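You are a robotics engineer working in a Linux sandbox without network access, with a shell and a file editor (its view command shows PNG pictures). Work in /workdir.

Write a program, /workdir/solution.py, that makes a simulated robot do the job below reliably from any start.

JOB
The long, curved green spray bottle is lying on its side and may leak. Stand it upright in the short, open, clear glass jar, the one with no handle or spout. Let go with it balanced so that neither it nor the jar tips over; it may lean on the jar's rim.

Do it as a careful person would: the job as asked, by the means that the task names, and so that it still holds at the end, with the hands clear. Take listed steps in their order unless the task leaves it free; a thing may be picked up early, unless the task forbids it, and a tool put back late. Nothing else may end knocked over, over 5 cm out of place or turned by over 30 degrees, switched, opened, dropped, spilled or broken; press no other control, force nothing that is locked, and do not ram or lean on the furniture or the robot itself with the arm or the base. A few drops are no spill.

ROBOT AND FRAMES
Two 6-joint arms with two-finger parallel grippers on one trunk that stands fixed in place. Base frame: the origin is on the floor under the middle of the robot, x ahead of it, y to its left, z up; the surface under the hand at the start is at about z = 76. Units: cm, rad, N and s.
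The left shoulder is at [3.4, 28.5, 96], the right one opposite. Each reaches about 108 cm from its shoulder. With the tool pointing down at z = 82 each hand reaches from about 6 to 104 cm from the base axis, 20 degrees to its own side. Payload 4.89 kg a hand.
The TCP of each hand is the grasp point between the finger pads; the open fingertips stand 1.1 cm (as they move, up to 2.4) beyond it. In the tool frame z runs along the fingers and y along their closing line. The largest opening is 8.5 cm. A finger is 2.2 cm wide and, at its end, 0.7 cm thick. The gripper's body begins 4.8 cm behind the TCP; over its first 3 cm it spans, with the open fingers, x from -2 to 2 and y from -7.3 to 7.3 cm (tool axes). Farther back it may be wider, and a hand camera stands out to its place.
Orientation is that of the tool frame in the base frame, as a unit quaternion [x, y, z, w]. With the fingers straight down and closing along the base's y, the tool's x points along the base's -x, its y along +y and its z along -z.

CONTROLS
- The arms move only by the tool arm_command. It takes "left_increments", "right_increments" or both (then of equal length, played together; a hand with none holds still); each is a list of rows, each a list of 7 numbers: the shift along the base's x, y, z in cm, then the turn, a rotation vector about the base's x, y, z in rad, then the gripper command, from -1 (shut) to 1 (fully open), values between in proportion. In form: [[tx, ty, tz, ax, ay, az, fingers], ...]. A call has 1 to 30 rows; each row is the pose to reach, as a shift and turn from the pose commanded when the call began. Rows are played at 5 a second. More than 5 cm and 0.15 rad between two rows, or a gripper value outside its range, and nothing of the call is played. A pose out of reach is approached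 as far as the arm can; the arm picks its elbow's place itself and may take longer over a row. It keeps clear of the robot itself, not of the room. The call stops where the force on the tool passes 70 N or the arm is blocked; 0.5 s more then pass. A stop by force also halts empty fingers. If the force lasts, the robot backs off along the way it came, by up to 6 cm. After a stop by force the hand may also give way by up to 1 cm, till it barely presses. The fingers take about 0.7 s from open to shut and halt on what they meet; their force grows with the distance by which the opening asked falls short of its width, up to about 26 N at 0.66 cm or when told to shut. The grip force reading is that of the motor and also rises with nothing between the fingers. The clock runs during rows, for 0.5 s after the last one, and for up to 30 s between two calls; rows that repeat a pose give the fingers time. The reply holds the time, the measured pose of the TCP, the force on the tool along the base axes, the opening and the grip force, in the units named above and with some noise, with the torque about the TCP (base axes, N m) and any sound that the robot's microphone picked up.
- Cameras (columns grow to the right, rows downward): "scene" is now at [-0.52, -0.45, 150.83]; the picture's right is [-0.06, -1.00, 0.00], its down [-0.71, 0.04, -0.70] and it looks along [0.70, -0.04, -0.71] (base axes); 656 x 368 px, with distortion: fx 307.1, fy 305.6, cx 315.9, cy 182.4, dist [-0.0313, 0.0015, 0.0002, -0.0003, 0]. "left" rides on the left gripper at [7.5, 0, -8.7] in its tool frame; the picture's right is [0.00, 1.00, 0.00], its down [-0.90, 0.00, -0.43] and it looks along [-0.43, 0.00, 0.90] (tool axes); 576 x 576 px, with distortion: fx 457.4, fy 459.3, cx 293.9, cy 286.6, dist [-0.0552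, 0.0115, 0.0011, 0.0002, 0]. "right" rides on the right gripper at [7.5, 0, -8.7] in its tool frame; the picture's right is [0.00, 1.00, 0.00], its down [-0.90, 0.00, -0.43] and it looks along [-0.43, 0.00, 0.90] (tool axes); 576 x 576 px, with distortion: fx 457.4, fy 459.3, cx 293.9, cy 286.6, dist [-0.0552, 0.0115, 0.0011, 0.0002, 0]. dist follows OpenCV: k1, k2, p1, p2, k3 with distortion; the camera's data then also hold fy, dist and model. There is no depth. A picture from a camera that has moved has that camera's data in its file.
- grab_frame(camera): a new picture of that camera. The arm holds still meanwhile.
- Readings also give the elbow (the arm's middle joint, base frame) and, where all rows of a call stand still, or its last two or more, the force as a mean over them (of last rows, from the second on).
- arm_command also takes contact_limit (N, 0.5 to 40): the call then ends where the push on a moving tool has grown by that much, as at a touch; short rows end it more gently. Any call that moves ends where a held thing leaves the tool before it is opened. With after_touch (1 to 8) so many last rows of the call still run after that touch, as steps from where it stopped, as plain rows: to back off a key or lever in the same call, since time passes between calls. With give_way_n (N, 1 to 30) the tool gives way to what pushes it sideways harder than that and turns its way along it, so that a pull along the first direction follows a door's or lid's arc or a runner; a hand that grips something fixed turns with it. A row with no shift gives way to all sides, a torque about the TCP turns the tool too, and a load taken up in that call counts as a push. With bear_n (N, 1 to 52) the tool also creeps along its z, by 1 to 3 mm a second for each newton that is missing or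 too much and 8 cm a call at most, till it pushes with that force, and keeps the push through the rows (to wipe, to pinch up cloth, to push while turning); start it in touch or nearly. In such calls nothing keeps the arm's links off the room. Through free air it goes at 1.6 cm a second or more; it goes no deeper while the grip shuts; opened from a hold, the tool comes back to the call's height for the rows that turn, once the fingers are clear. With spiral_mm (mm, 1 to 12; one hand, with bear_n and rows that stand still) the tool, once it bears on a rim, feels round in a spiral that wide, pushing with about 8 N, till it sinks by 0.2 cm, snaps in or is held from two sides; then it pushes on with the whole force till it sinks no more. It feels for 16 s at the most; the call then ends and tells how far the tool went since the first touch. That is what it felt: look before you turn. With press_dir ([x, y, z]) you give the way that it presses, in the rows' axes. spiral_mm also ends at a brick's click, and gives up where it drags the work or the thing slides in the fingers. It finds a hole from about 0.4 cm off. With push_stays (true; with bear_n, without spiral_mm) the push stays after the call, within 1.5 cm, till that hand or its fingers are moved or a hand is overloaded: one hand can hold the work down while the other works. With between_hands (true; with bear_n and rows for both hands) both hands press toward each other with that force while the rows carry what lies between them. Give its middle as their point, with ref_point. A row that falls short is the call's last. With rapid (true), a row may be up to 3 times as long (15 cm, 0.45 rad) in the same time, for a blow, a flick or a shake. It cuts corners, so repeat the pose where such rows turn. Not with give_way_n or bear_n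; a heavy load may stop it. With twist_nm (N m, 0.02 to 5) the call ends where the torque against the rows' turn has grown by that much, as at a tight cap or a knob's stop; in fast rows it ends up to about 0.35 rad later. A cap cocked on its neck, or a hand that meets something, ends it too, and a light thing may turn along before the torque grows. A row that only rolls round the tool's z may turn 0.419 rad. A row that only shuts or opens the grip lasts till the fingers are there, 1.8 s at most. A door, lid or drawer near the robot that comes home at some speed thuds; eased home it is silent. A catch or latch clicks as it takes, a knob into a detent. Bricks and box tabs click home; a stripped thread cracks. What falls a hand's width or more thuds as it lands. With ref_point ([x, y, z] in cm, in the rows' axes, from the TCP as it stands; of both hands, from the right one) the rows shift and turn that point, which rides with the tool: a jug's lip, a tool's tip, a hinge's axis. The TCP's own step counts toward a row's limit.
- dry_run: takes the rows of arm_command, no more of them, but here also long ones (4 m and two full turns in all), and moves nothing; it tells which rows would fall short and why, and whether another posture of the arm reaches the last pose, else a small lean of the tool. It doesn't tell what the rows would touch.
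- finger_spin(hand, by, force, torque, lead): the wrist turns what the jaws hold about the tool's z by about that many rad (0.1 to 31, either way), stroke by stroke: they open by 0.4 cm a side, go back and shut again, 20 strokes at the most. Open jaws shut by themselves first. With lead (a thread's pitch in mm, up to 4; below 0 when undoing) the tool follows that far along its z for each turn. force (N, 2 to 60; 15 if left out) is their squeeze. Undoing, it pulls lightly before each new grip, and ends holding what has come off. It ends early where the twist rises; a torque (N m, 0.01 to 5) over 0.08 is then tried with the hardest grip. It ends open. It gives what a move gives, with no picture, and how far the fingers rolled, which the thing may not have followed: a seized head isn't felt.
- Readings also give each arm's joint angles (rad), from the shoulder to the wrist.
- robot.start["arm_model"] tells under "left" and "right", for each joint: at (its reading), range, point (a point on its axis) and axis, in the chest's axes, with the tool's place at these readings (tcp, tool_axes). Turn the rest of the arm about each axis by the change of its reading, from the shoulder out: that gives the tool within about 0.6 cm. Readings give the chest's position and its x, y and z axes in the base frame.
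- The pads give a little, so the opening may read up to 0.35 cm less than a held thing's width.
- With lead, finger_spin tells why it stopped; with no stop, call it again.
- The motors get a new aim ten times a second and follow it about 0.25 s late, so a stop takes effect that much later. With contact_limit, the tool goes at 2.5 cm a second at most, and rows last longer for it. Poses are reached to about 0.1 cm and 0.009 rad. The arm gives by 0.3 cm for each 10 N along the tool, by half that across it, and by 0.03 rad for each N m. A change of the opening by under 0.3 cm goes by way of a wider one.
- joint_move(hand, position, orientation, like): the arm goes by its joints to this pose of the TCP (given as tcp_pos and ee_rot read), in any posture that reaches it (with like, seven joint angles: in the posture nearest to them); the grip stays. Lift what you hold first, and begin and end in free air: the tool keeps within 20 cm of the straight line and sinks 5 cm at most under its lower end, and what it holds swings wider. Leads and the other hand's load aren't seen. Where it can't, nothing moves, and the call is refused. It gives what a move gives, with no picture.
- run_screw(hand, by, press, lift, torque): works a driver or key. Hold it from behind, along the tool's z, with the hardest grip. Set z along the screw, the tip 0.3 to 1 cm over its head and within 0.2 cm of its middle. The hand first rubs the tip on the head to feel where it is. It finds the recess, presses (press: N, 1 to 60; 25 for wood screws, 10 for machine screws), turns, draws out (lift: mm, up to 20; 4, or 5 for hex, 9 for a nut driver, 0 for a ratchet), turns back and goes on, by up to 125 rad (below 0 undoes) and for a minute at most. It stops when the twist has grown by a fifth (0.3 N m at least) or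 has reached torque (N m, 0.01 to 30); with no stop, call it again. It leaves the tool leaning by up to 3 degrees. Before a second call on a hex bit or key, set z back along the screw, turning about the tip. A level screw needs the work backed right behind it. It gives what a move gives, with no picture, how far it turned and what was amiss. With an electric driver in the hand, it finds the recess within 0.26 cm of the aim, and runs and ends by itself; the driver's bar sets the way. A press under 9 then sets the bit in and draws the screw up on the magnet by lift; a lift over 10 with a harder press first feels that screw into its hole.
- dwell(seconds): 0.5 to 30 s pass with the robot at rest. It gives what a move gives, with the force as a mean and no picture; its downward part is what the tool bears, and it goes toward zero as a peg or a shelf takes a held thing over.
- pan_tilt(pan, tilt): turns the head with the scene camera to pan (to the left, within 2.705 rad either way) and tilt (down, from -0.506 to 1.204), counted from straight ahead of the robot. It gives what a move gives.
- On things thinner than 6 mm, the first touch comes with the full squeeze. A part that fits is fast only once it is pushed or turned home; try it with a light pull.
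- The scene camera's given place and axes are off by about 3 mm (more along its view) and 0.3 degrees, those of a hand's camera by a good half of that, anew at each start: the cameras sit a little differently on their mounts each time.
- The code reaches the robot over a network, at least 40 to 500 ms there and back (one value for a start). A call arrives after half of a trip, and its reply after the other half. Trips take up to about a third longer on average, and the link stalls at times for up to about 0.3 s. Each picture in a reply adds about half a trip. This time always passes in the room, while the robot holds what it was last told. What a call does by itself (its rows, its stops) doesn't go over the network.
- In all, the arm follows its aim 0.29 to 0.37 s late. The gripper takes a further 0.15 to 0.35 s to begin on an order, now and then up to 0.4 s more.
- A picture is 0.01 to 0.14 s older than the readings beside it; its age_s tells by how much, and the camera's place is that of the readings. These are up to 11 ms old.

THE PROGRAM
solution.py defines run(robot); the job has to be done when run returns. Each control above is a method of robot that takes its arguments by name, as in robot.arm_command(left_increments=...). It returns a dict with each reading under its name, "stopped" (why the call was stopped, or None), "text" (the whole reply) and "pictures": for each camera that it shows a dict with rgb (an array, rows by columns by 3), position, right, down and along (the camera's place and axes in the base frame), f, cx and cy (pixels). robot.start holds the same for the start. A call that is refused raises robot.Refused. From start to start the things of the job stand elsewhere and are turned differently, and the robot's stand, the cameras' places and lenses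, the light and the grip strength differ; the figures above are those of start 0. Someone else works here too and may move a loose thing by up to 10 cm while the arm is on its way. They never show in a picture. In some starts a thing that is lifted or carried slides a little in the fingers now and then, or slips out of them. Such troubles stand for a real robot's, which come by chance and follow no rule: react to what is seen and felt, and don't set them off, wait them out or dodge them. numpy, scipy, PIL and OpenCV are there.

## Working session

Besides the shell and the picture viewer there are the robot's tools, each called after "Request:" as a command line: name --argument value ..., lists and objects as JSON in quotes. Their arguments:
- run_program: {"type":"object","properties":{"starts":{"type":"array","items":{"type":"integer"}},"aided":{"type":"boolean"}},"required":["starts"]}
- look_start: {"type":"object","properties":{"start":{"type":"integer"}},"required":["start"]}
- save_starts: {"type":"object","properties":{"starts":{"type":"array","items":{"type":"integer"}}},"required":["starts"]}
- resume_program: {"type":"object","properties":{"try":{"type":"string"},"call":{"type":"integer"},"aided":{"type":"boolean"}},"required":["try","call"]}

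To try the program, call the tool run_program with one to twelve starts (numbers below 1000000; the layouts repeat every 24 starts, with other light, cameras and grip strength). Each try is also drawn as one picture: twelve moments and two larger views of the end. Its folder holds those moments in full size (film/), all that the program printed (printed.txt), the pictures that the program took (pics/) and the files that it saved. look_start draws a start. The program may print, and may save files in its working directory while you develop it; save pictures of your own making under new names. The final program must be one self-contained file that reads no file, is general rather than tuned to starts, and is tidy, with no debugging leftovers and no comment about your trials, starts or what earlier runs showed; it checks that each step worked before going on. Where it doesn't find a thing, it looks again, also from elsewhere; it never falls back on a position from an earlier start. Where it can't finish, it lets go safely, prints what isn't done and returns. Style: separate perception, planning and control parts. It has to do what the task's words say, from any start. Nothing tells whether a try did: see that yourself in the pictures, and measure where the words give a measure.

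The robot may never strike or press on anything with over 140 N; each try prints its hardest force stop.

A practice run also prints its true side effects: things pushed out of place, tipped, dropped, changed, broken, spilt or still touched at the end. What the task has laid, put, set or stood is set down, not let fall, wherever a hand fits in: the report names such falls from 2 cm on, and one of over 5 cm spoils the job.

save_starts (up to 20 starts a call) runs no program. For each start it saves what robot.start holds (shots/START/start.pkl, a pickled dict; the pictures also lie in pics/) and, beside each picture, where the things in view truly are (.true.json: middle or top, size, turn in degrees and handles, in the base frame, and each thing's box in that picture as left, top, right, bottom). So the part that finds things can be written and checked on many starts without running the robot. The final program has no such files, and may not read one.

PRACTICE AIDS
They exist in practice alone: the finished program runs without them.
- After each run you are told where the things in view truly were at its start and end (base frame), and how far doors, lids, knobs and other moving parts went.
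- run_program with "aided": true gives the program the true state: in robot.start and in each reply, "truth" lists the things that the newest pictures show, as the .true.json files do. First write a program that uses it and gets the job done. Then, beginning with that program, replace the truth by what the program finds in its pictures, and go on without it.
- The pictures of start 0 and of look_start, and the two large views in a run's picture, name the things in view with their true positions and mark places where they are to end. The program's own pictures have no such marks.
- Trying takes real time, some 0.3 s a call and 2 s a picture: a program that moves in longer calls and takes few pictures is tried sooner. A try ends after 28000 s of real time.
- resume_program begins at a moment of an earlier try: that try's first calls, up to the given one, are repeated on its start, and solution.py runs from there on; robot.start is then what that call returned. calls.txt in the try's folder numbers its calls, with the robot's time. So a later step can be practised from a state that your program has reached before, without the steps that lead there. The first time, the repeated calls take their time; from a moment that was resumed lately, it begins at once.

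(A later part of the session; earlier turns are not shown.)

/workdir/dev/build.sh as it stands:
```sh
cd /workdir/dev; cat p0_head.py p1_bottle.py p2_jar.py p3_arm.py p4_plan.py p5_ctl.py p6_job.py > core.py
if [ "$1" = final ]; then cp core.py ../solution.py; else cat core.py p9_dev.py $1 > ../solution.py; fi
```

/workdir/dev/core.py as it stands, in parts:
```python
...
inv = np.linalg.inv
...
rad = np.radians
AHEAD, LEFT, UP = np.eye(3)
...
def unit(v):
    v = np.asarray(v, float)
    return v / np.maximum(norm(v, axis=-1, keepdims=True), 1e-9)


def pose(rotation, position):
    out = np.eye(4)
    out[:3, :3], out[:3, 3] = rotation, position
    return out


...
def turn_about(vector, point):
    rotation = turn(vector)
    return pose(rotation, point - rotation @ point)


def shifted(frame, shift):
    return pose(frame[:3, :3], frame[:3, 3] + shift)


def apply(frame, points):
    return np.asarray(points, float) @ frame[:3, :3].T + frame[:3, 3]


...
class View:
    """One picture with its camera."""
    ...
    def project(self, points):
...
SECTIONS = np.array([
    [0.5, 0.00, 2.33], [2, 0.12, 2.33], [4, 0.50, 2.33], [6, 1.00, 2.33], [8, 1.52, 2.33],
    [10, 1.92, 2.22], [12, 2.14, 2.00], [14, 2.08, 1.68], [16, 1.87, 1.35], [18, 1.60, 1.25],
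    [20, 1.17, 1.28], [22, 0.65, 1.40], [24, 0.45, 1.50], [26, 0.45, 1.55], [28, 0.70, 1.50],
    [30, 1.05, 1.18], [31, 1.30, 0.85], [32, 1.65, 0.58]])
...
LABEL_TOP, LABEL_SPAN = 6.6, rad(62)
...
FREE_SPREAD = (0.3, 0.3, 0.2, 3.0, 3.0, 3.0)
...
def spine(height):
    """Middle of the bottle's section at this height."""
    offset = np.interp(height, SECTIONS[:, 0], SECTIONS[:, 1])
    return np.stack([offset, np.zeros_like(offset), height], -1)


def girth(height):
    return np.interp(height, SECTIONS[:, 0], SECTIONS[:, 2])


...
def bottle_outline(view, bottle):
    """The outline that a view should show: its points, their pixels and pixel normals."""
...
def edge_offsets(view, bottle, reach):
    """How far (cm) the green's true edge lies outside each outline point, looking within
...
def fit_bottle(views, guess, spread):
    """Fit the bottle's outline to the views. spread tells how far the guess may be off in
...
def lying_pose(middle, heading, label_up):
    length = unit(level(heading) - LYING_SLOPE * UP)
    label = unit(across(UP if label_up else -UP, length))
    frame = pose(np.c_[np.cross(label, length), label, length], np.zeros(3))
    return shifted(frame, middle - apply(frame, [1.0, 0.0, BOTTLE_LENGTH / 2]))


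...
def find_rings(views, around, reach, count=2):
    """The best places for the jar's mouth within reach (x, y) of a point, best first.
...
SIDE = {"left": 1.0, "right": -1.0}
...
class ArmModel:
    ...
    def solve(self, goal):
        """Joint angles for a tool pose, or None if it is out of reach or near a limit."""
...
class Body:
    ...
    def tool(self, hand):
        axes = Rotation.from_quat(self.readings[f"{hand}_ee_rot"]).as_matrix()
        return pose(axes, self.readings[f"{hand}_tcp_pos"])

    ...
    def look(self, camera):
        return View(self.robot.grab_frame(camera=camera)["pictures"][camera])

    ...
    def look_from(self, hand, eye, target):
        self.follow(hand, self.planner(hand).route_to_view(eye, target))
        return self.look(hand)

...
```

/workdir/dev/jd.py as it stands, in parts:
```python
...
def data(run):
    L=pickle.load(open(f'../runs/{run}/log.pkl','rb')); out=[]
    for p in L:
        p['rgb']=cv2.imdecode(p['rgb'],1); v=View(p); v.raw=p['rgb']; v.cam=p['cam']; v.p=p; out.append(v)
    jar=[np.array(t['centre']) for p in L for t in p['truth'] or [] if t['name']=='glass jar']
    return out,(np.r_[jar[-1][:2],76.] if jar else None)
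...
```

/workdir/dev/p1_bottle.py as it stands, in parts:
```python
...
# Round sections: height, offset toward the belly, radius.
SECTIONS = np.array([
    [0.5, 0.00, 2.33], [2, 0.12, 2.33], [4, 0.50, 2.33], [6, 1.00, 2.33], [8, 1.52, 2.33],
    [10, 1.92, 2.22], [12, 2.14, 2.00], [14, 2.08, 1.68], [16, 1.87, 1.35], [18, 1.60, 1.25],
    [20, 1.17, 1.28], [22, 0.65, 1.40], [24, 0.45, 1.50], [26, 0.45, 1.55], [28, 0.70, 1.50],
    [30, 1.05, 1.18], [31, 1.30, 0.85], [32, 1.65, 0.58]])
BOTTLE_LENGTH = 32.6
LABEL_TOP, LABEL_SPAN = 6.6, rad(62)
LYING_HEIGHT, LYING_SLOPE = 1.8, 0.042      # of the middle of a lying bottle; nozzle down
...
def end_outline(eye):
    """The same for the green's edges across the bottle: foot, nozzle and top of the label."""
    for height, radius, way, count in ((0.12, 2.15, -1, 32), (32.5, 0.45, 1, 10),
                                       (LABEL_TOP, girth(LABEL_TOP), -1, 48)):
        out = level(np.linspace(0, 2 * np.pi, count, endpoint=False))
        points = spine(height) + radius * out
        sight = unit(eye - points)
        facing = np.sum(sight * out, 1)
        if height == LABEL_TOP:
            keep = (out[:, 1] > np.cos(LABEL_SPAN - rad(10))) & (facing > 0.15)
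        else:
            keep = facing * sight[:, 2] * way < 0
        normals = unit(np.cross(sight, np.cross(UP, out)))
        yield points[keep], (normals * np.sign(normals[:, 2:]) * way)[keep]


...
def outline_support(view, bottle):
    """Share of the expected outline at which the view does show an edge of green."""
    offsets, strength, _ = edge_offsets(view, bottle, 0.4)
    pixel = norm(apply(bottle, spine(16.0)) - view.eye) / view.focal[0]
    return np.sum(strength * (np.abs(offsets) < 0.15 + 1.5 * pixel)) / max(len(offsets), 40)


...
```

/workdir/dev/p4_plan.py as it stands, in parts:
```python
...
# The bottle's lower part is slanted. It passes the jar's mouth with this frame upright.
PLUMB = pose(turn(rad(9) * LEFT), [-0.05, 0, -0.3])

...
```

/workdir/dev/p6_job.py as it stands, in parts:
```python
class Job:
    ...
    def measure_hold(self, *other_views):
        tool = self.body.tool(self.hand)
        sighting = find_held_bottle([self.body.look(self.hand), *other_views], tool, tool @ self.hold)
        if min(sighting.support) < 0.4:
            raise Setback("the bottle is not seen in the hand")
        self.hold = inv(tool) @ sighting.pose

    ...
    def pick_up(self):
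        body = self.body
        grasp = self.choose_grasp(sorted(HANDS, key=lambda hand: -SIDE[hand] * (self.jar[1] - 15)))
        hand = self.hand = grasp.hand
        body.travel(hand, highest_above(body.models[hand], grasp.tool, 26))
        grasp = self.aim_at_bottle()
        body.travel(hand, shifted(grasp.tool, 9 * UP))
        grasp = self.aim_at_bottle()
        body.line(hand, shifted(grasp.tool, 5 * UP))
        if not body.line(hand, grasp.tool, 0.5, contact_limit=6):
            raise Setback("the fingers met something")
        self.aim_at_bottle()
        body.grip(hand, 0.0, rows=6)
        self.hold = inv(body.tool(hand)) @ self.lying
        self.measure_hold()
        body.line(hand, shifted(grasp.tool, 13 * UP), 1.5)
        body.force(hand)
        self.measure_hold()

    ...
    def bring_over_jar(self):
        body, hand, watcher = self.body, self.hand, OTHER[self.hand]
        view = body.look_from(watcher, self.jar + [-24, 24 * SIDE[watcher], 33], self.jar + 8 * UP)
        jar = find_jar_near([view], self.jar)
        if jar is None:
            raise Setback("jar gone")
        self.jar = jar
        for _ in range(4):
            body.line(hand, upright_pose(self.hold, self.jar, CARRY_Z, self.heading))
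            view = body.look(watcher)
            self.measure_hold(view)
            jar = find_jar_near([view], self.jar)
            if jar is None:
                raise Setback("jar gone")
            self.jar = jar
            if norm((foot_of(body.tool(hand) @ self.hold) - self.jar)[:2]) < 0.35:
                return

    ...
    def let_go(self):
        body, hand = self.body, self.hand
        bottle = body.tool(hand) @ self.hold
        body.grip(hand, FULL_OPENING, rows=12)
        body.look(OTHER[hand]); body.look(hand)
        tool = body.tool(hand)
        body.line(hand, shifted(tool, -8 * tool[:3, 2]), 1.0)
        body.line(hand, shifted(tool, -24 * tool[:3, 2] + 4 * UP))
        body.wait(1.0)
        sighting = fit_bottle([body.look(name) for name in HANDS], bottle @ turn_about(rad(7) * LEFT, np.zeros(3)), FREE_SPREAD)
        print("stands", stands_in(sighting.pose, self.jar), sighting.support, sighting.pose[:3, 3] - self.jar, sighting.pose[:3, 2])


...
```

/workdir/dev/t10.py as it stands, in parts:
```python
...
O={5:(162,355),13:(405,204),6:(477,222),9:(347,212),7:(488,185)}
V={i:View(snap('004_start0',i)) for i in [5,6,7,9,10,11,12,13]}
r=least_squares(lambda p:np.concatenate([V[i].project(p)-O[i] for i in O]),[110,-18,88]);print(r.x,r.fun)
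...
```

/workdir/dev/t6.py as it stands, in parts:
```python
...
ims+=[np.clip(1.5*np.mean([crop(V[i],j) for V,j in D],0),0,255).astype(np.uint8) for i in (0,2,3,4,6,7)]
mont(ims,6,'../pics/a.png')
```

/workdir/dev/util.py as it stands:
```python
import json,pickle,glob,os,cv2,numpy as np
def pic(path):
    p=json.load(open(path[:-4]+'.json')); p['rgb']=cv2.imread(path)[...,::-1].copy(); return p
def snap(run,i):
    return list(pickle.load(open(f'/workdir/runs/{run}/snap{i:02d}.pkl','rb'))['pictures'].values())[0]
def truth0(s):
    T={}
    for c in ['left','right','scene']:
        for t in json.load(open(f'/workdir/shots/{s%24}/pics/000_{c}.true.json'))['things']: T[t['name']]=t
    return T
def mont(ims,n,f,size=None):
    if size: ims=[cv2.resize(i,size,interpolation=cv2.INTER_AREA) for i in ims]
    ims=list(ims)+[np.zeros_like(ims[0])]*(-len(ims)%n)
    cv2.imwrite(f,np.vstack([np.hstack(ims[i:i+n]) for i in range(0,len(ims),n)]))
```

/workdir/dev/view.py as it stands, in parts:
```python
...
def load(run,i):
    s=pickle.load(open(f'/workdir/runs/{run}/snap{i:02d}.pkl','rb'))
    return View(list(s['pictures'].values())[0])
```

```bash
cd /workdir/dev; cat ../runs/006_start0/trace.txt; cat > show.py <<'E'
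import sys
from core import *
from util import *
run=sys.argv[1]; L=pickle.load(open(f'../runs/{run}/log.pkl','rb')); ims=[]
for i in map(int,sys.argv[2:]):
    p=L[i]; p['rgb']=cv2.imdecode(p['rgb'],1); v=View(p); im=p['rgb'][...,::-1].copy()
    fit=p.get('fit')
    if fit is None and i+1<len(L) and L[i+1]['read']['time']==p['read']['time']: fit=L[i+1].get('fit')
    if fit is not None:
        for u in bottle_outline(v,fit)[1]: cv2.circle(im,tuple(u.round().astype(int)),1,(0,0,255),-1)
    if im.shape[0]!=576: im=cv2.copyMakeBorder(cv2.resize(im,(576,323)),0,253,0,0,0)
    cv2.putText(im,f"{i} {p['cam']}",(5,20),0,.7,(0,255,255),2); ims.append(im)
mont(ims,min(3,len(ims)),'../pics/a.png',(480,480))
E
python3 show.py 006_start0 5 6 7 8 9
```

```text
2.5 arm_c l 8 [76.97, 17.26, 115.33] F [0.3, -0.1, -0.1] T [-0.01, 0.0, 0.0] w 8.5 
  pic0 left [ 67.9   20.   122.07] ('spray', [61.4, 5.6, 77.8], 175.0, 3) ('glass', [105.4, -9.2, 81.6], -90.0, 0)
5.5 arm_c r 8 [76.9, -16.53, 115.53] F [-0.5, -0.4, 0.6] T [0.02, 0.0, -0.01] w 8.5 
  pic1 right [ 68.03 -20.16 121.97] ('spray', [61.4, 5.6, 77.8], 175.0, 3) ('glass', [105.4, -9.2, 81.6], -90.0, 0)
    find_rings [105.44  -9.28] 0.34 [96.64 21.92] 0.15
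11.6 arm_c l 21 [42.05, 55.95, 118.01] F [0.4, 0.3, 0.1] T [-0.01, 0.0, -0.01] w 8.5 
14.7 arm_c r 10 [92.28, -21.47, 112.17] F [0.0, 0.0, -0.2] T [0.02, -0.01, 0.0] w 8.5 
  pic2 right [ 84.42 -23.37 120.39] ('spray', [61.4, 5.6, 77.8], 175.0, 3) ('glass', [105.4, -9.2, 81.6], -90.0, 0)
17.4 arm_c r 6 [91.62, -11.96, 111.86] F [-0.9, -0.3, -0.3] T [0.01, 0.07, 0.03] w 8.5 
  pic3 right [ 84.45  -9.54 120.36] ('spray', [61.4, 5.6, 77.8], 175.0, 3) ('glass', [105.4, -9.2, 81.6], -90.0, 0)
    find_rings [105.44  -9.28] 0.42 [105.14   2.32] 0.12
24.7 arm_c r 28 [42.07, -56.04, 117.87] F [0.6, 0.1, 0.4] T [-0.01, 0.0, 0.01] w 8.5 
26.0 pan_t r 0 [42.09, -56.03, 117.86] F [0.4, -0.6, -0.4] T [0.03, 0.01, 0.0] w 8.5 
  pic4 scene [ -0.77  -0.01 150.39] ('spray', [61.4, 5.6, 77.8], 175.0, 3) ('glass', [105.4, -9.2, 81.6], -90.0, 0)
    find_lying_bottle c [61.67  5.69 77.8 ] z [ 0.99 -0.09 -0.06] foot [45.11  6.53 78.75] sup [0.82] ERR [ 0.27  0.09 -0.  ]
    plan_grasp right [63.14  6.65 78.87] tilt 27
33.9 arm_c r 30 [63.08, 6.68, 104.84] F [0.9, 0.5, 0.1] T [0.01, -0.01, -0.03] w 8.5 
  pic5 right [ 61.24   7.02 116.19] ('spray', [61.4, 5.6, 77.8], 175.0, 3) ('glass', [105.4, -9.2, 81.6], -90.0, 0)
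    plan_grasp right [63.    6.4  78.87] tilt 27
36.7 arm_c r 6 [63.06, 6.4, 88.0] F [0.4, -0.2, 0.0] T [-0.01, 0.02, 0.01] w 8.5 
  pic6 right [61.25  6.66 99.39] ('spray', [61.4, 5.6, 77.8], 175.0, 3) ('glass', [105.4, -9.2, 81.6], -90.0, 0)
    plan_grasp right [63.02  6.39 78.87] tilt 27
38.5 arm_c r 2 [62.98, 6.44, 83.9] F [0.0, -0.4, 0.1] T [0.03, 0.0, -0.02] w 8.5 
41.7 arm_c r 11 [63.03, 6.37, 78.71] F [-0.2, -0.1, -0.6] T [-0.02, 0.0, -0.01] w 8.5 
  pic7 right [61.17  6.57 90.07] ('spray', [61.4, 5.6, 77.8], 175.0, 3) ('glass', [105.4, -9.2, 81.6], -90.0, 0)
    find_lying_bottle c [61.58  5.47 77.75] z [ 0.99 -0.09 -0.04] foot [45.01  6.45 78.45] sup [0.69] ERR [ 0.18 -0.13 -0.05]
    plan_grasp right [63.05  6.42 78.88] tilt 28
46.5 arm_c r 9 [63.04, 6.37, 78.72] F [-0.3, 0.1, -1.3] T [0.01, 0.04, 0.03] w 3.06 
  pic8 right [61.18  6.56 90.08] ('spray', [61.3, 5.7, 77.8], 173.0, 3) ('glass', [105.4, -9.2, 81.6], -90.0, 0)
    find_held_bottle c [61.83  5.39 77.77] z [ 0.99 -0.13 -0.11] foot [45.39  6.94 79.66] sup [0.64] ERR [ 0.53 -0.31 -0.03] pinch [ 1.74  0.17 16.85] tilt 24.5
49.8 arm_c r 9 [62.87, 6.34, 91.93] F [-0.7, 0.1, -1.0] T [0.0, -0.05, 0.01] w 3.06 
51.3 dwell r 0 [62.87, 6.34, 91.92] F [0.0, 0.1, -2.0] T [0.0, -0.03, -0.02] w 3.06 
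  pic9 right [ 61.02   6.66 103.26] ('spray', [61.2, 5.7, 91.0], 173.0, 4) ('glass', [105.4, -9.2, 81.6], -90.0, 0)
    find_held_bottle c [61.36  5.52 91.06] z [ 0.98 -0.1  -0.19] foot [45.08  6.66 94.18] sup [0.87] ERR [ 0.16 -0.18  0.06] pinch [ 1.59  0.15 17.19] tilt 19.7
```

View /workdir/pics/a.png

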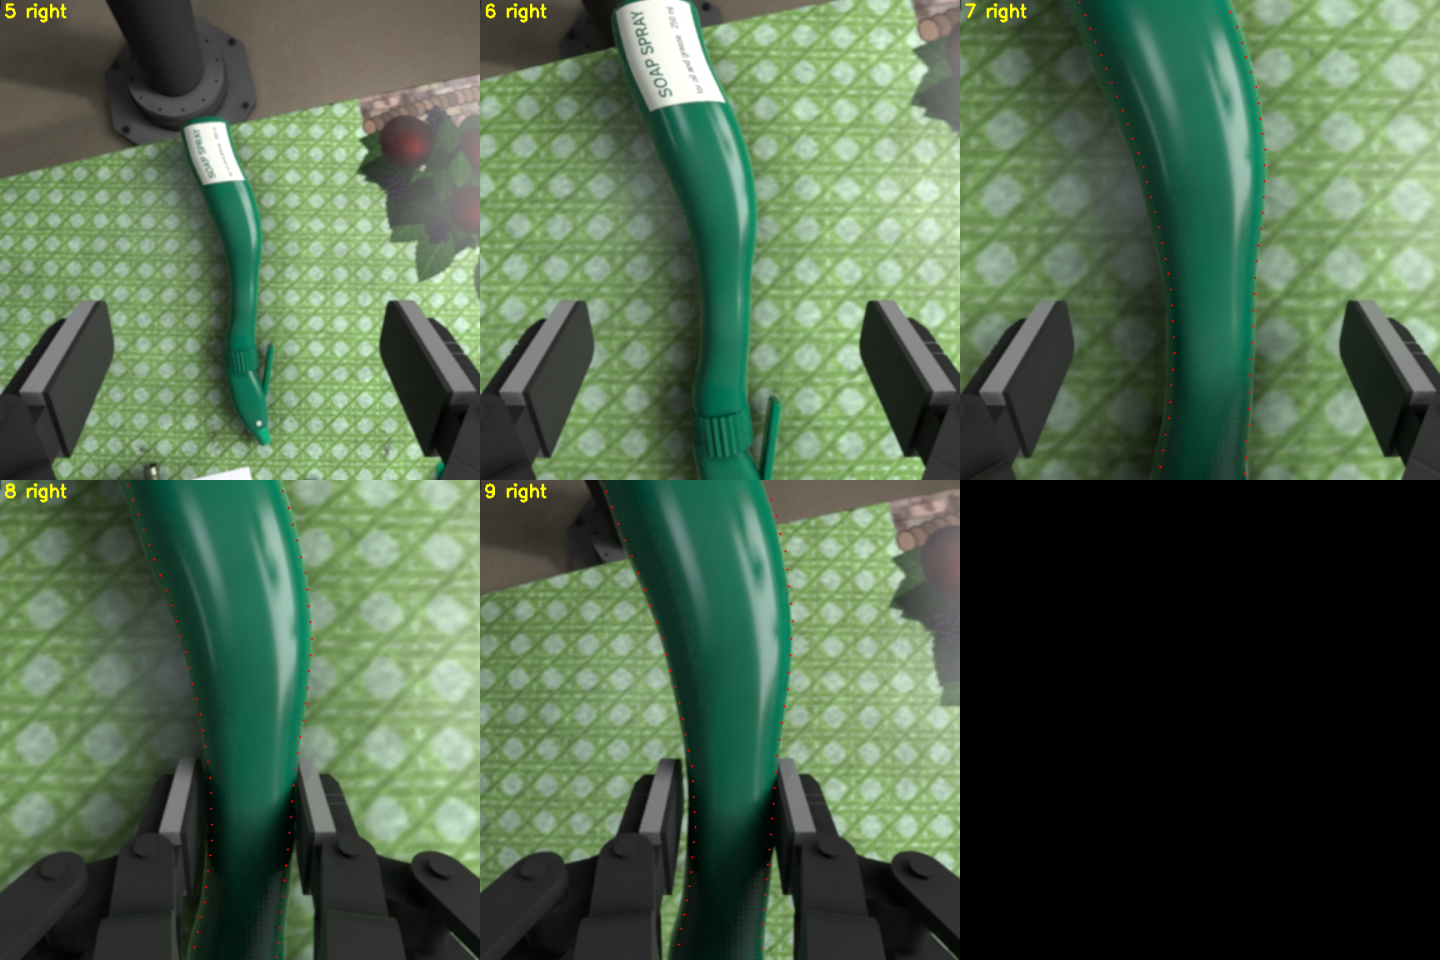

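```bash
cd /workdir/dev; cat > t12.py <<'E'
import core
from core import *
from util import *
np.set_printoptions(precision=2,suppress=True,linewidth=170)
L=pickle.load(open('../runs/006_start0/log.pkl','rb'))
for p in L: p['rgb']=cv2.imdecode(p['rgb'],1)
V=[View(snap('004_start0',i)) for i in range(4)]+[View(L[i]) for i in (5,6,7)]
B=lying_pose(np.zeros(3),rad(-4.8),True)@turn_about([0,0,0.033],np.zeros(3)); print(B[:3,1]); B=shifted(B,np.array([61.4,5.6,77.8])-apply(B,[.55,0,16.3]))
H=np.array([.5,2,4,6,8,9,10,11,12,13,14,15,16,17,18,19,20,21,22,23,24,26,28,29,30,31,32])
core.SECTIONS=np.c_[H,spine(H)[:,0],girth(H)]
for it in range(6):
    A=[];b=[]
    for v in V:
        f=fit_bottle([v],B,(.001,.01,.001,.3,.01,.3)).pose
        o,s,J=edge_offsets(v,f,.4); P=apply(inv(f),bottle_outline(v,f)[0]); k=(np.abs(J[:,5])<.6)&(P[:,2]>.9)&(P[:,2]<32.1)&(np.abs(P[:,2]-LABEL_TOP)>.01)
        out=unit(P-spine(P[:,2])); W=np.array([np.interp(P[:,2],H,e) for e in np.eye(len(H))]).T
        w=(s/(1+(o/.15)**2)*k)
        A.append(np.c_[W*out[:,:1],W]*w[:,None]); b.append(o*w)
        if it==5: print(apply(inv(B),f[:3,3]),'rms',np.sqrt(np.average(o**2,weights=w)).round(3),'mean',np.average(o,weights=w).round(3),'foot',np.median(o[P[:,2]<.3]).round(2),'label',np.median(o[np.abs(P[:,2]-LABEL_TOP)<.01]).round(2),'tip',np.median(o[P[:,2]>32.3]).round(2))
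    A=np.vstack(A);b=np.concatenate(b); D=np.diff(np.eye(len(H)),axis=0); Rg=np.kron(np.eye(2),D.T@D)*3+np.eye(2*len(H))
    d=np.linalg.solve(A.T@A+Rg,A.T@b); core.SECTIONS[:,1:]+=d.reshape(2,-1).T
print(core.SECTIONS.T)
E
python3 t12.py 2>/dev/null
```

```text
[ 0.04 -0.04  1.  ]
[ 0.12 -0.   -0.14] rms 0.034 mean 0.004 foot 0.04 label -0.15 tip -0.06
[ 0.14 -0.   -0.05] rms 0.047 mean -0.008 foot 0.06 label 0.0 tip 0.0
[ 0.18 -0.   -0.  ] rms 0.052 mean 0.006 foot 0.03 label -0.07 tip -0.18
[-0.08  0.   -0.09] rms 0.129 mean -0.076 foot 0.0 label -0.27 tip -0.11
[-0.13  0.    0.02] rms 0.034 mean 0.003 foot 0.1 label -0.16 tip 0.0
[-0.12  0.    0.14] rms 0.041 mean 0.022 foot 0.31 label -0.06 tip nan
[-0.08 -0.   -0.01] rms 0.058 mean 0.016 foot nan label nan tip nan
[[ 0.5   2.    4.    6.    8.    9.   10.   11.   12.   13.   14.   15.   16.   17.   18.   19.   20.   21.   22.   23.   24.   26.   28.   29.   30.   31.   32.  ]
 [-0.02  0.07  0.37  0.97  1.51  1.7   1.9   2.04  2.15  2.15  2.1   1.99  1.86  1.73  1.6   1.43  1.19  0.86  0.61  0.55  0.48  0.36  0.67  0.78  0.96  1.21  1.56]
 [ 2.42  2.45  2.46  2.45  2.42  2.37  2.27  2.13  2.    1.87  1.7   1.52  1.38  1.31  1.3   1.27  1.27  1.34  1.41  1.51  1.63  1.53  1.61  1.47  1.23  0.83  0.62]]
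```

```bash
cd /workdir/dev; python3 - <<'E'
import re
s=open('p1_bottle.py').read()
a=s.index('SECTIONS = np'); b=s.index('BOTTLE_LENGTH =')
s=s[:a]+'''SECTIONS = np.array([
    [0.5, 0.00, 2.36], [2, 0.07, 2.39], [4, 0.39, 2.40], [6, 0.97, 2.40], [8, 1.51, 2.38],
    [10, 1.90, 2.26], [12, 2.15, 2.00], [13, 2.15, 1.86], [14, 2.10, 1.70], [15, 1.99, 1.52],
    [16, 1.86, 1.38], [17, 1.73, 1.31], [18, 1.60, 1.29], [19, 1.43, 1.27], [20, 1.19, 1.27],
    [21, 0.86, 1.34], [22, 0.61, 1.41], [24, 0.48, 1.60], [26, 0.40, 1.55], [28, 0.64, 1.56],
    [29, 0.78, 1.45], [30, 0.96, 1.21], [31, 1.21, 0.83], [32, 1.56, 0.62]])
'''+s[b:]
s=s.replace('= 6.6, rad(62)','= 6.7, rad(62)').replace('(0.12, 2.15, -1, 32), (32.5,','(0.08, 2.18, -1, 32), (32.45,')
s=s.replace('np.abs(offsets) < 0.15 + 1.5 * pixel','np.abs(offsets) < 0.2 + 1.3 * pixel')
open('p1_bottle.py','w').write(s)
s=open('p6_job.py').read()
s=s.replace('''        self.measure_hold()
''','''        body.look(hand)
''').replace('''        self.jar = jar
        for _ in''','''        self.jar = jar
        self.measure_hold(body.look_from(watcher, view.eye, body.tool(hand)[:3, 3]))
        body.look_from(watcher, self.jar + [-24, 24 * SIDE[watcher], 33], self.jar + 8 * UP)
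        for _ in''')
open('p6_job.py','w').write(s)
s=open('p4_plan.py').read()
s=s.replace('rad(9) * LEFT), [-0.05, 0, -0.3]','rad(9) * LEFT), [-0.02, 0, -0.3]')
open('p4_plan.py','w').write(s)
E
sh build.sh
```

```text
(no output)
```

Request:
run_program --starts '[0]' --aided true

```text
start 0: the program ran to its end; ended at 114 s after 55 calls; force stops 0; side effects: none; picture: runs/007_start0/film.png
truly, at the start (base frame, cm): spray bottle middle [61.4, 5.6, 77.8], turned 175.0 degrees; glass jar middle [105.4, -9.2, 81.6], turned -90.0 degrees; spray trigger middle [70.5, 7.1, 77.4], turned to -0.0 degrees (shut 0.0, open 16.0); spinner handle middle [83.5, -24.4, 77.2], turned 100.0 degrees; worn sealing ring middle [84.2, -17.8, 76.9], turned -90.0 degrees; reducer cover middle [84.6, -17.9, 76.6], turned -90.0 degrees; long spline bit middle [81.8, -42.2, 77.4], turned -102.0 degrees; long spline bit middle [83.3, -42.5, 77.4], turned -102.0 degrees; jar lid middle [88.0, 25.0, 76.7], turned -90.0 degrees; reducer body middle [84.7, -8.8, 78.3], turned -90.0 degrees; small ratchet middle [89.9, -29.6, 77.1], turned -164.0 degrees
truly, at the end (base frame, cm): spray bottle middle [105.4, -9.2, 92.9], turned 101.0 degrees; glass jar middle [105.4, -9.2, 81.6], turned -90.0 degrees; twist lid middle [104.4, 2.5, 101.3], turned -60.0 degrees; spray trigger middle [105.5, -7.0, 101.8], turned to -0.0 degrees (shut 0.0, open 16.0); reducer body middle [84.7, -8.8, 78.3], turned -90.0 degrees; worn sealing ring middle [84.2, -17.8, 76.9], turned -90.0 degrees; reducer cover middle [84.6, -17.9, 76.6], turned -90.0 degrees; valve housing middle [95.7, -13.5, 79.3], turned -90.0 degrees; sheet of squared paper middle [90.2, -13.4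, 76.0], its own corners [[79.9, 3.1, 76.0], [79.9, -29.9, 76.0], [100.5, -29.9, 76.0], [100.5, 3.1, 76.0]], 100% lying open; juice bottle middle [104.4, 2.5, 88.8], turned -60.0 degrees; spinner handle middle [83.5, -24.4, 77.2], turned 100.0 degrees; tar flake middle [91.8, -20.1, 76.1], turned -90.0 degrees; small socket middle [91.7, -23.1, 76.6], turned 100.0 degrees; worn diaphragm middle [89.7, 0.1, 76.1], turned -90.0 degrees; nut middle [95.5, -2.5, 76.4], turned -90.0 degrees; diaphragm plate middle [95.5, -2.5, 76.1], turned -90.0 degrees
truly, parts that move: spray trigger turns from 0 (shut) to 16 (open) degrees: -0 at the start, -0 to -0 on the way, -0 at the end; blender box lid turns from 0 (shut) to 150 (open) degrees: -0 at the start, -0 to -0 on the way, -0 at the end; small ratchet reverse lever turns from -25 (shut) to 25 (open) degrees: 25 at the start, 25 to 25 on the way, 25 at the end; small ratchet release button slides from 0 (shut) to 3 (open) mm: -0 at the start, -0 to -0 on the way, -0 at the end; champagne glass box lid turns from 0 (shut) to 150 (open) degrees: -0 at the start, -0 to -0 on the way, -0 at the end
stands True [np.float32(0.70486665), np.float32(0.88673663)] [ -0.05  -0.55 -10.95] [ 0.01 -0.02  1.  ]
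```

```bash
cd /workdir/dev; tail -n +19 ../runs/007_start0/trace.txt
```

```text
    plan_grasp right [62.85  6.41 78.87] tilt 28
36.5 arm_c r 6 [62.91, 6.41, 88.06] F [0.1, -0.7, 0.2] T [-0.04, 0.01, 0.03] w 8.5 
  pic6 right [61.    6.68 99.44] ('spray', [61.4, 5.6, 77.8], 175.0, 3) ('glass', [105.4, -9.2, 81.6], -90.0, 0)
    plan_grasp right [62.89  6.42 78.87] tilt 28
38.7 arm_c r 2 [62.9, 6.43, 83.85] F [-0.8, -0.2, 0.4] T [0.03, -0.01, -0.01] w 8.5 
41.7 arm_c r 10 [62.8, 6.37, 78.7] F [-0.7, -1.0, 0.4] T [0.0, 0.01, 0.0] w 8.5 
  pic7 right [60.9   6.59 90.08] ('spray', [61.4, 5.6, 77.8], 175.0, 3) ('glass', [105.4, -9.2, 81.6], -90.0, 0)
    plan_grasp right [63.07  6.39 78.88] tilt 28
46.2 arm_c r 9 [62.9, 6.38, 78.72] F [-0.1, 0.0, -0.1] T [0.0, 0.01, 0.04] w 3.08 
  pic8 right [61.01  6.62 90.08] ('spray', [61.4, 5.7, 77.8], 173.0, 3) ('glass', [105.4, -9.2, 81.6], -90.0, 0)
49.4 arm_c r 9 [62.79, 6.41, 91.95] F [0.7, -0.5, -1.3] T [0.03, -0.1, -0.03] w 3.05 
50.9 dwell r 0 [62.78, 6.41, 91.95] F [0.8, -0.3, -0.9] T [0.0, -0.09, 0.02] w 3.05 
  pic9 right [ 60.87   6.67 103.3 ] ('spray', [61.2, 5.7, 91.0], 173.0, 3) ('glass', [105.4, -9.2, 81.6], -90.0, 0)
53.9 arm_c r 7 [62.88, 6.4, 98.87] F [0.5, 0.4, -1.0] T [-0.02, -0.05, 0.02] w 3.05 
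56.5 arm_c r 8 [70.58, -13.84, 99.08] F [-0.3, 0.1, -2.6] T [0.0, -0.05, 0.01] w 3.05 
60.3 arm_c r 14 [70.61, -14.07, 109.05] F [-0.9, 0.3, -2.2] T [0.0, -0.01, 0.0] w 3.05 
  pic10 right [ 59.4  -13.14 106.73] ('spray', [71.5, -14.7, 107.5], 84.0, 90) ('glass', [105.4, -9.2, 81.6], -90.0, 0)
67.8 arm_c l 29 [87.78, 6.36, 116.08] F [0.4, 0.3, 0.5] T [0.0, 0.01, -0.03] w 8.5 
  pic11 left [ 81.46  14.89 120.63] ('spray', [71.5, -14.7, 107.5], 84.0, 90) ('glass', [105.4, -9.2, 81.6], -90.0, 0)
    find_rings [105.34  -9.08] 0.50 [100.54   4.72] 0.22
72.2 arm_c l 14 [76.84, 4.35, 119.42] F [-0.8, 1.2, 0.1] T [-0.02, 0.0, 0.04] w 8.5 
  pic12 left [ 81.48  14.79 120.63] ('spray', [71.5, -14.7, 107.5], 84.0, 90) ('glass', [105.4, -9.2, 81.6], -90.0, 0)
  pic13 right [ 59.4  -13.14 106.73] ('spray', [71.5, -14.7, 107.5], 84.0, 90) ('glass', [105.4, -9.2, 81.6], -90.0, 0)
    find_held_bottle c [ 71.44 -14.81 107.36] z [-0.01 -0.18  0.98] foot [ 71.58 -12.31  90.94] sup [0.82 0.75] ERR [-0.06 -0.11 -0.14] pinch [ 1.61 -0.02 17.36] tilt 28.5
77.2 arm_c l 14 [87.71, 6.42, 115.85] F [0.4, -0.4, 0.4] T [0.02, -0.03, -0.03] w 8.5 
  pic14 left [ 81.25  14.91 120.32] ('spray', [71.5, -14.7, 107.5], 84.0, 90) ('glass', [105.4, -9.2, 81.6], -90.0, 0)
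81.0 arm_c r 12 [104.4, -10.26, 109.31] F [0.2, 0.3, -1.5] T [-0.02, 0.0, 0.0] w 3.05 
  pic15 left [ 81.27  14.94 120.33] ('spray', [105.4, -10.9, 107.8], 83.0, 90) ('glass', [105.4, -9.2, 81.6], -90.0, 0)
  pic16 right [ 93.21  -9.41 106.93] ('spray', [105.4, -10.9, 107.8], 83.0, 90) ('glass', [105.4, -9.2, 81.6], -90.0, 0)
    find_held_bottle c [105.47 -11.05 107.74] z [-0.01 -0.17  0.99] foot [105.65  -8.83  91.28] sup [0.81 0.73] ERR [ 0.07 -0.15 -0.06] pinch [ 1.59  0.24 17.25] tilt 28.5
    find_rings [105.24  -8.98] 0.42 [100.44   4.72] 0.21
83.4 arm_c r 1 [104.13, -10.24, 109.4] F [-0.4, 0.9, -0.8] T [-0.02, 0.02, 0.03] w 3.05 
  pic17 left [ 81.26  14.93 120.33] ('spray', [105.1, -10.9, 107.8], 83.0, 90) ('glass', [105.4, -9.2, 81.6], -90.0, 0)
  pic18 right [ 92.92  -9.52 106.97] ('spray', [105.1, -10.9, 107.8], 83.0, 90) ('glass', [105.4, -9.2, 81.6], -90.0, 0)
    find_held_bottle c [105.16 -11.04 107.79] z [-0.01 -0.16  0.99] foot [105.32  -8.98  91.31] sup [0.81 0.74] ERR [ 0.06 -0.14 -0.01] pinch [ 1.61  0.2  17.3 ] tilt 28.6
    find_rings [105.24  -8.98] 0.41 [100.44   4.72] 0.21
87.1 arm_c r 7 [104.03, -10.14, 106.45] F [-0.6, -0.7, -0.9] T [-0.02, -0.01, 0.02] w 3.05 
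90.7 arm_c r 13 [104.07, -10.22, 103.94] F [-0.2, -1.1, -1.6] T [-0.02, 0.01, 0.01] w 3.05 
94.9 arm_c r 16 [104.12, -10.17, 96.04] F [-0.4, -0.6, 0.0] T [-0.06, -0.01, -0.02] w 3.05 
99.3 arm_c r 23 [104.01, -10.22, 94.56] F [0.1, 0.4, 1.2] T [-0.02, -0.06, 0.02] w 3.05 stopped in row 18 (right hand): the force on the tool changed by as much as was asked; the commanded pose now lies on the row's line, as far along as the tool got
  pic19 left [ 81.26  14.92 120.34] ('spray', [105.0, -10.9, 93.0], 82.0, 91) ('glass', [105.4, -9.2, 81.6], -90.0, 0)
  pic20 right [92.85 -9.5  92.13] ('spray', [105.0, -10.9, 93.0], 82.0, 91) ('glass', [105.4, -9.2, 81.6], -90.0, 0)
    find_held_bottle c [105.   -11.05  92.93] z [-0.02 -0.16  0.99] foot [105.25  -9.01  76.45] sup [0.7  0.65] ERR [ 0.   -0.15 -0.07] pinch [ 1.62  0.23 17.31] tilt 28.9
105.2 arm_c r 15 [104.02, -10.23, 94.56] F [-0.2, -0.2, -0.2] T [-0.01, -0.03, -0.01] w 8.55 
  pic21 left [ 81.26  14.92 120.34] ('spray', [105.4, -9.2, 92.9], 101.0, 90) ('glass', [105.4, -9.2, 81.6], -90.0, 0)
  pic22 right [92.85 -9.51 92.14] ('spray', [105.4, -9.2, 92.9], 101.0, 90) ('glass', [105.4, -9.2, 81.6], -90.0, 0)
108.9 arm_c r 9 [96.96, -10.95, 98.21] F [0.5, 1.1, -0.9] T [0.0, 0.02, -0.02] w 8.55 
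111.4 arm_c r 7 [82.63, -12.28, 109.52] F [0.2, 0.2, 0.5] T [0.02, -0.05, 0.0] w 8.55 
113.2 dwell r 0 [82.6, -12.26, 109.52] F [-0.3, -0.5, 0.5] T [-0.02, 0.0, 0.03] w 8.55 
  pic23 left [ 81.26  14.91 120.34] ('spray', [105.4, -9.2, 92.9], 101.0, 90) ('glass', [105.4, -9.2, 81.6], -90.0, 0)
  pic24 right [ 71.38 -11.55 107.13] ('spray', [105.4, -9.2, 92.9], 101.0, 90) ('glass', [105.4, -9.2, 81.6], -90.0, 0)
```

View /workdir/runs/007_start0/film.png

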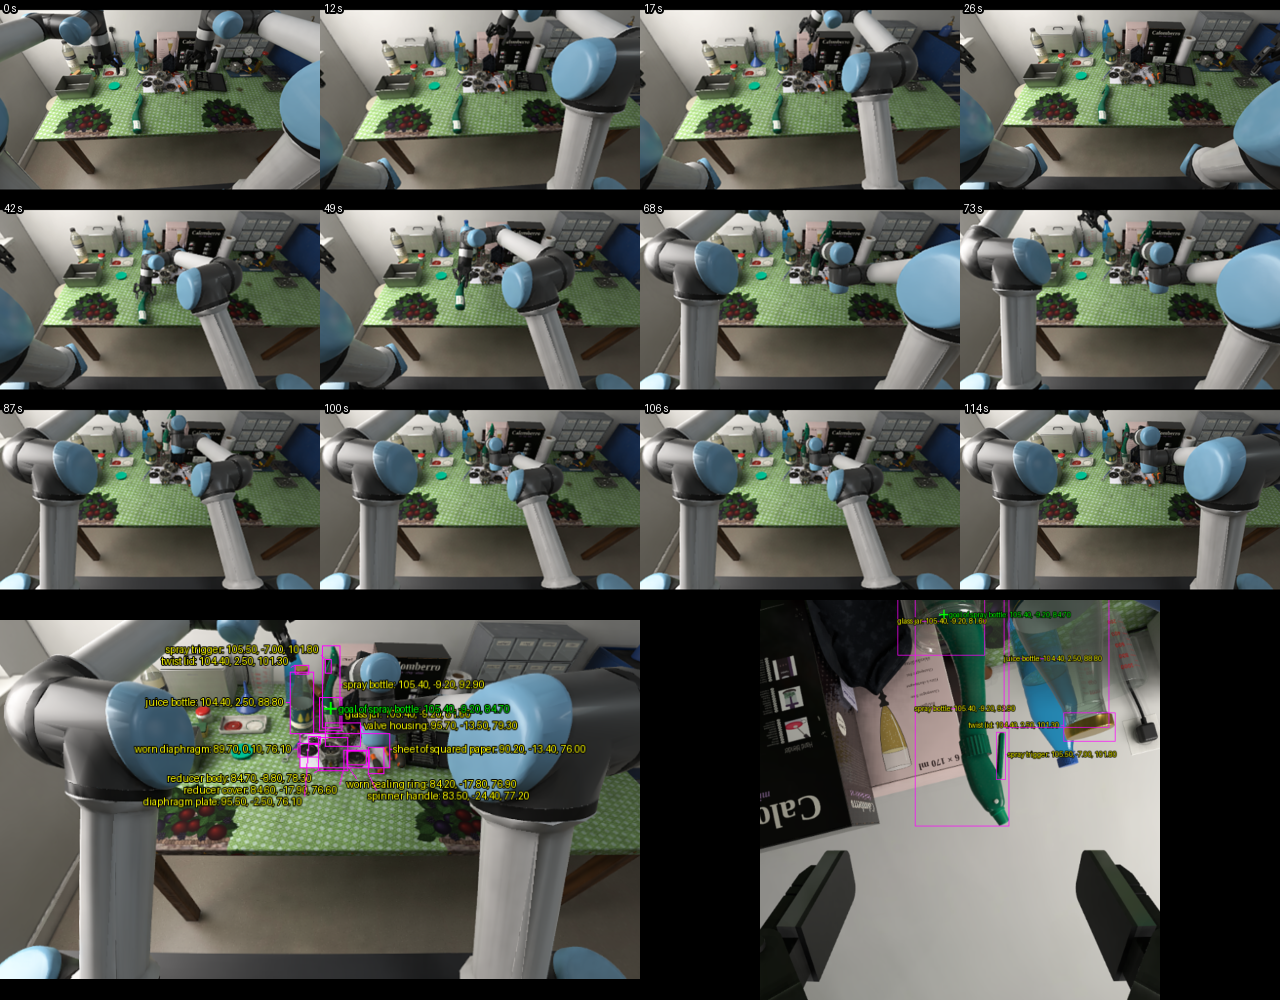

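```bash
cd /workdir/dev; python3 show.py 007_start0 12 15 19 22 23 24
```

```text
(no output)
```

View /workdir/pics/a.png

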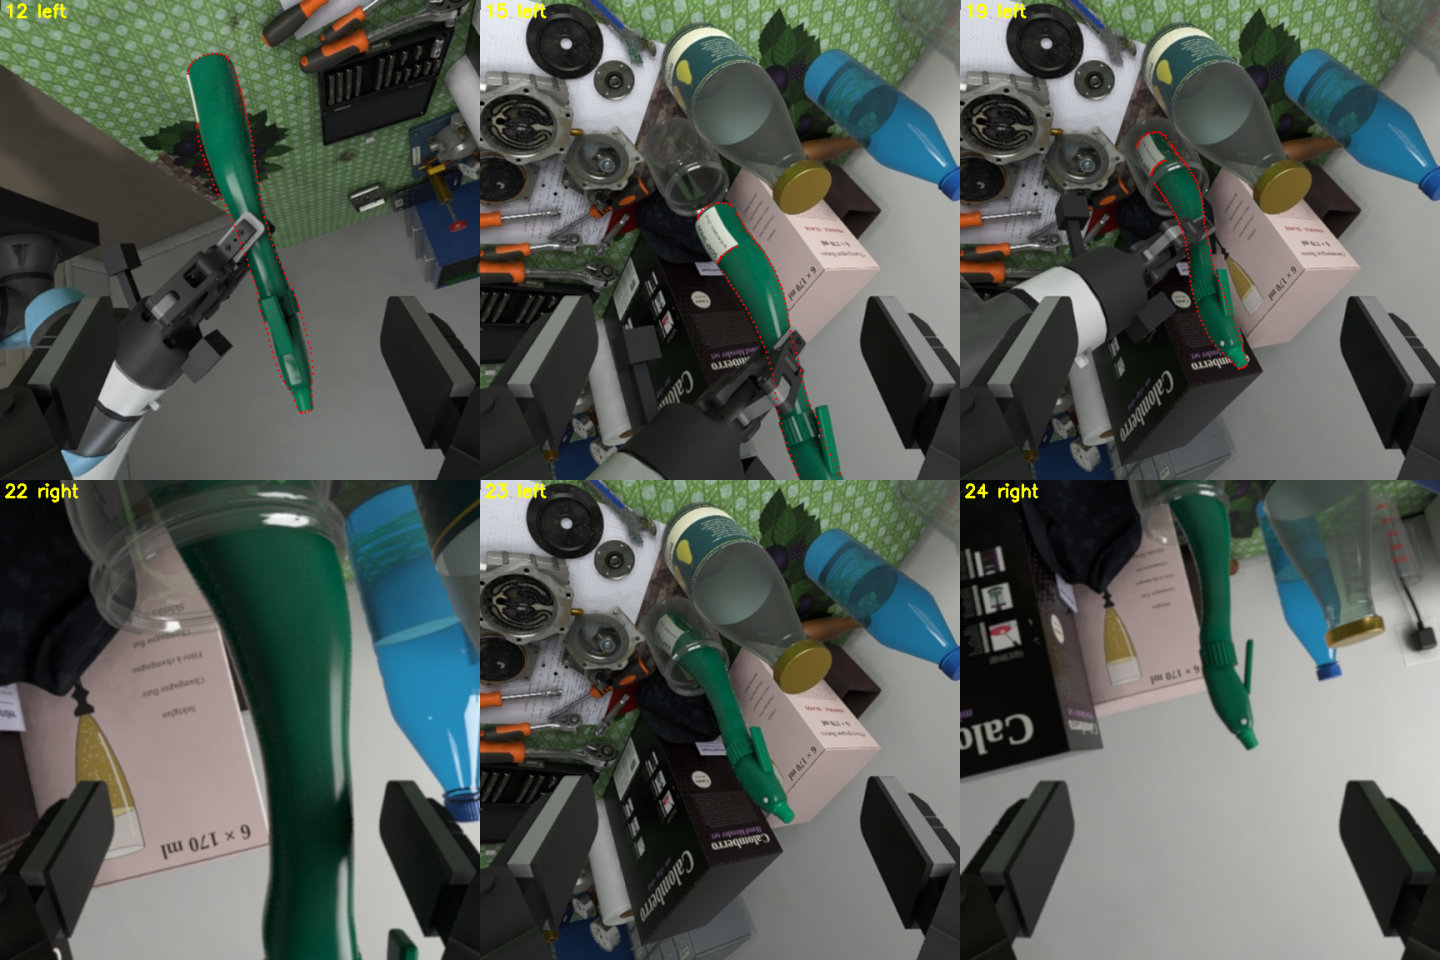

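```bash
cd /workdir/dev; cat > t13.py <<'E'
from core import *
from util import *
from scipy.optimize import least_squares
np.set_printoptions(precision=2,suppress=True,linewidth=170)
L=pickle.load(open('../runs/007_start0/log.pkl','rb'))
for p in L: p['rgb']=cv2.imdecode(p['rgb'],1)
V=[View(p) for p in L]; T=[pose(Rotation.from_quat(p['read']['right_ee_rot']).as_matrix(),p['read']['right_tcp_pos']) for p in L]
for px in [(210,352),(218,331),(233,347),(208,375),(120,258),(104,250),(128,243)]:
    print(px,least_squares(lambda a:V[12].project(apply(T[12],[a[0],0,a[1]]))-np.array(px)*1.2,[0,0]).x)
for i in (15,19,21,23): print(i,[(r.centre,round(float(r.score),2)) for r in find_rings([V[i]],[105.4,-9.2],(14,14))])
H=inv(T[13])@L[13]['fit']
for i in (8,9,10,16,20):
  for sp in (FREE_SPREAD,(.01,.05,.02,.3,.1,1)):
    f=fit_bottle([V[i]],T[i]@H,sp); h=inv(f.pose)@T[i]; print(i,f.support,apply(h,[0,0,1]),np.degrees(np.arcsin(-h[2,2])))
E
python3 t13.py
```

```text
(210, 352) [-4.34 -9.68]
(218, 331) [-3.59 -7.71]
(233, 347) [-5.51 -7.71]
(208, 375) [ -5.61 -11.38]
(120, 258) [  8.23 -10.02]
(104, 250) [ 10.13 -10.73]
(128, 243) [ 8.53 -8.31]
15 [(array([105.2,  -9. ,  87.3]), 0.42), (array([100.4,   4.8,  87.3]), 0.22)]
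19 [(array([105.3,  -9. ,  87.3]), 0.4), (array([100.4,   4.8,  87.3]), 0.22)]
21 [(array([105.2,  -9. ,  87.3]), 0.39), (array([100.4,   4.8,  87.3]), 0.22)]
23 [(array([105.2,  -9. ,  87.3]), 0.44), (array([100.4,   4.8,  87.3]), 0.22)]
8 [np.float32(0.6577289)] [ 1.63  0.05 16.97] 28.443929290334676
8 [np.float32(0.651037)] [ 1.61 -0.02 17.07] 28.45105893891287
9 [np.float32(0.8253307)] [ 1.63  0.04 16.9 ] 31.177623656552008
9 [np.float32(0.8688832)] [ 1.58 -0.02 17.1 ] 28.45018339016884
10 [np.float32(0.7864268)] [ 1.68  0.03 16.91] 29.675122937066355
10 [np.float32(0.8519697)] [ 1.62 -0.02 17.22] 28.47872969393869
16 [np.float32(0.8224177)] [ 1.64  0.   17.06] 29.002452821365864
16 [np.float32(0.8383168)] [ 1.62 -0.02 17.18] 28.500893912868953
20 [np.float32(0.75676054)] [ 1.72 -0.   17.  ] 29.93320183529362
20 [np.float32(0.73396426)] [ 1.68 -0.02 17.19] 28.50039713093166
```

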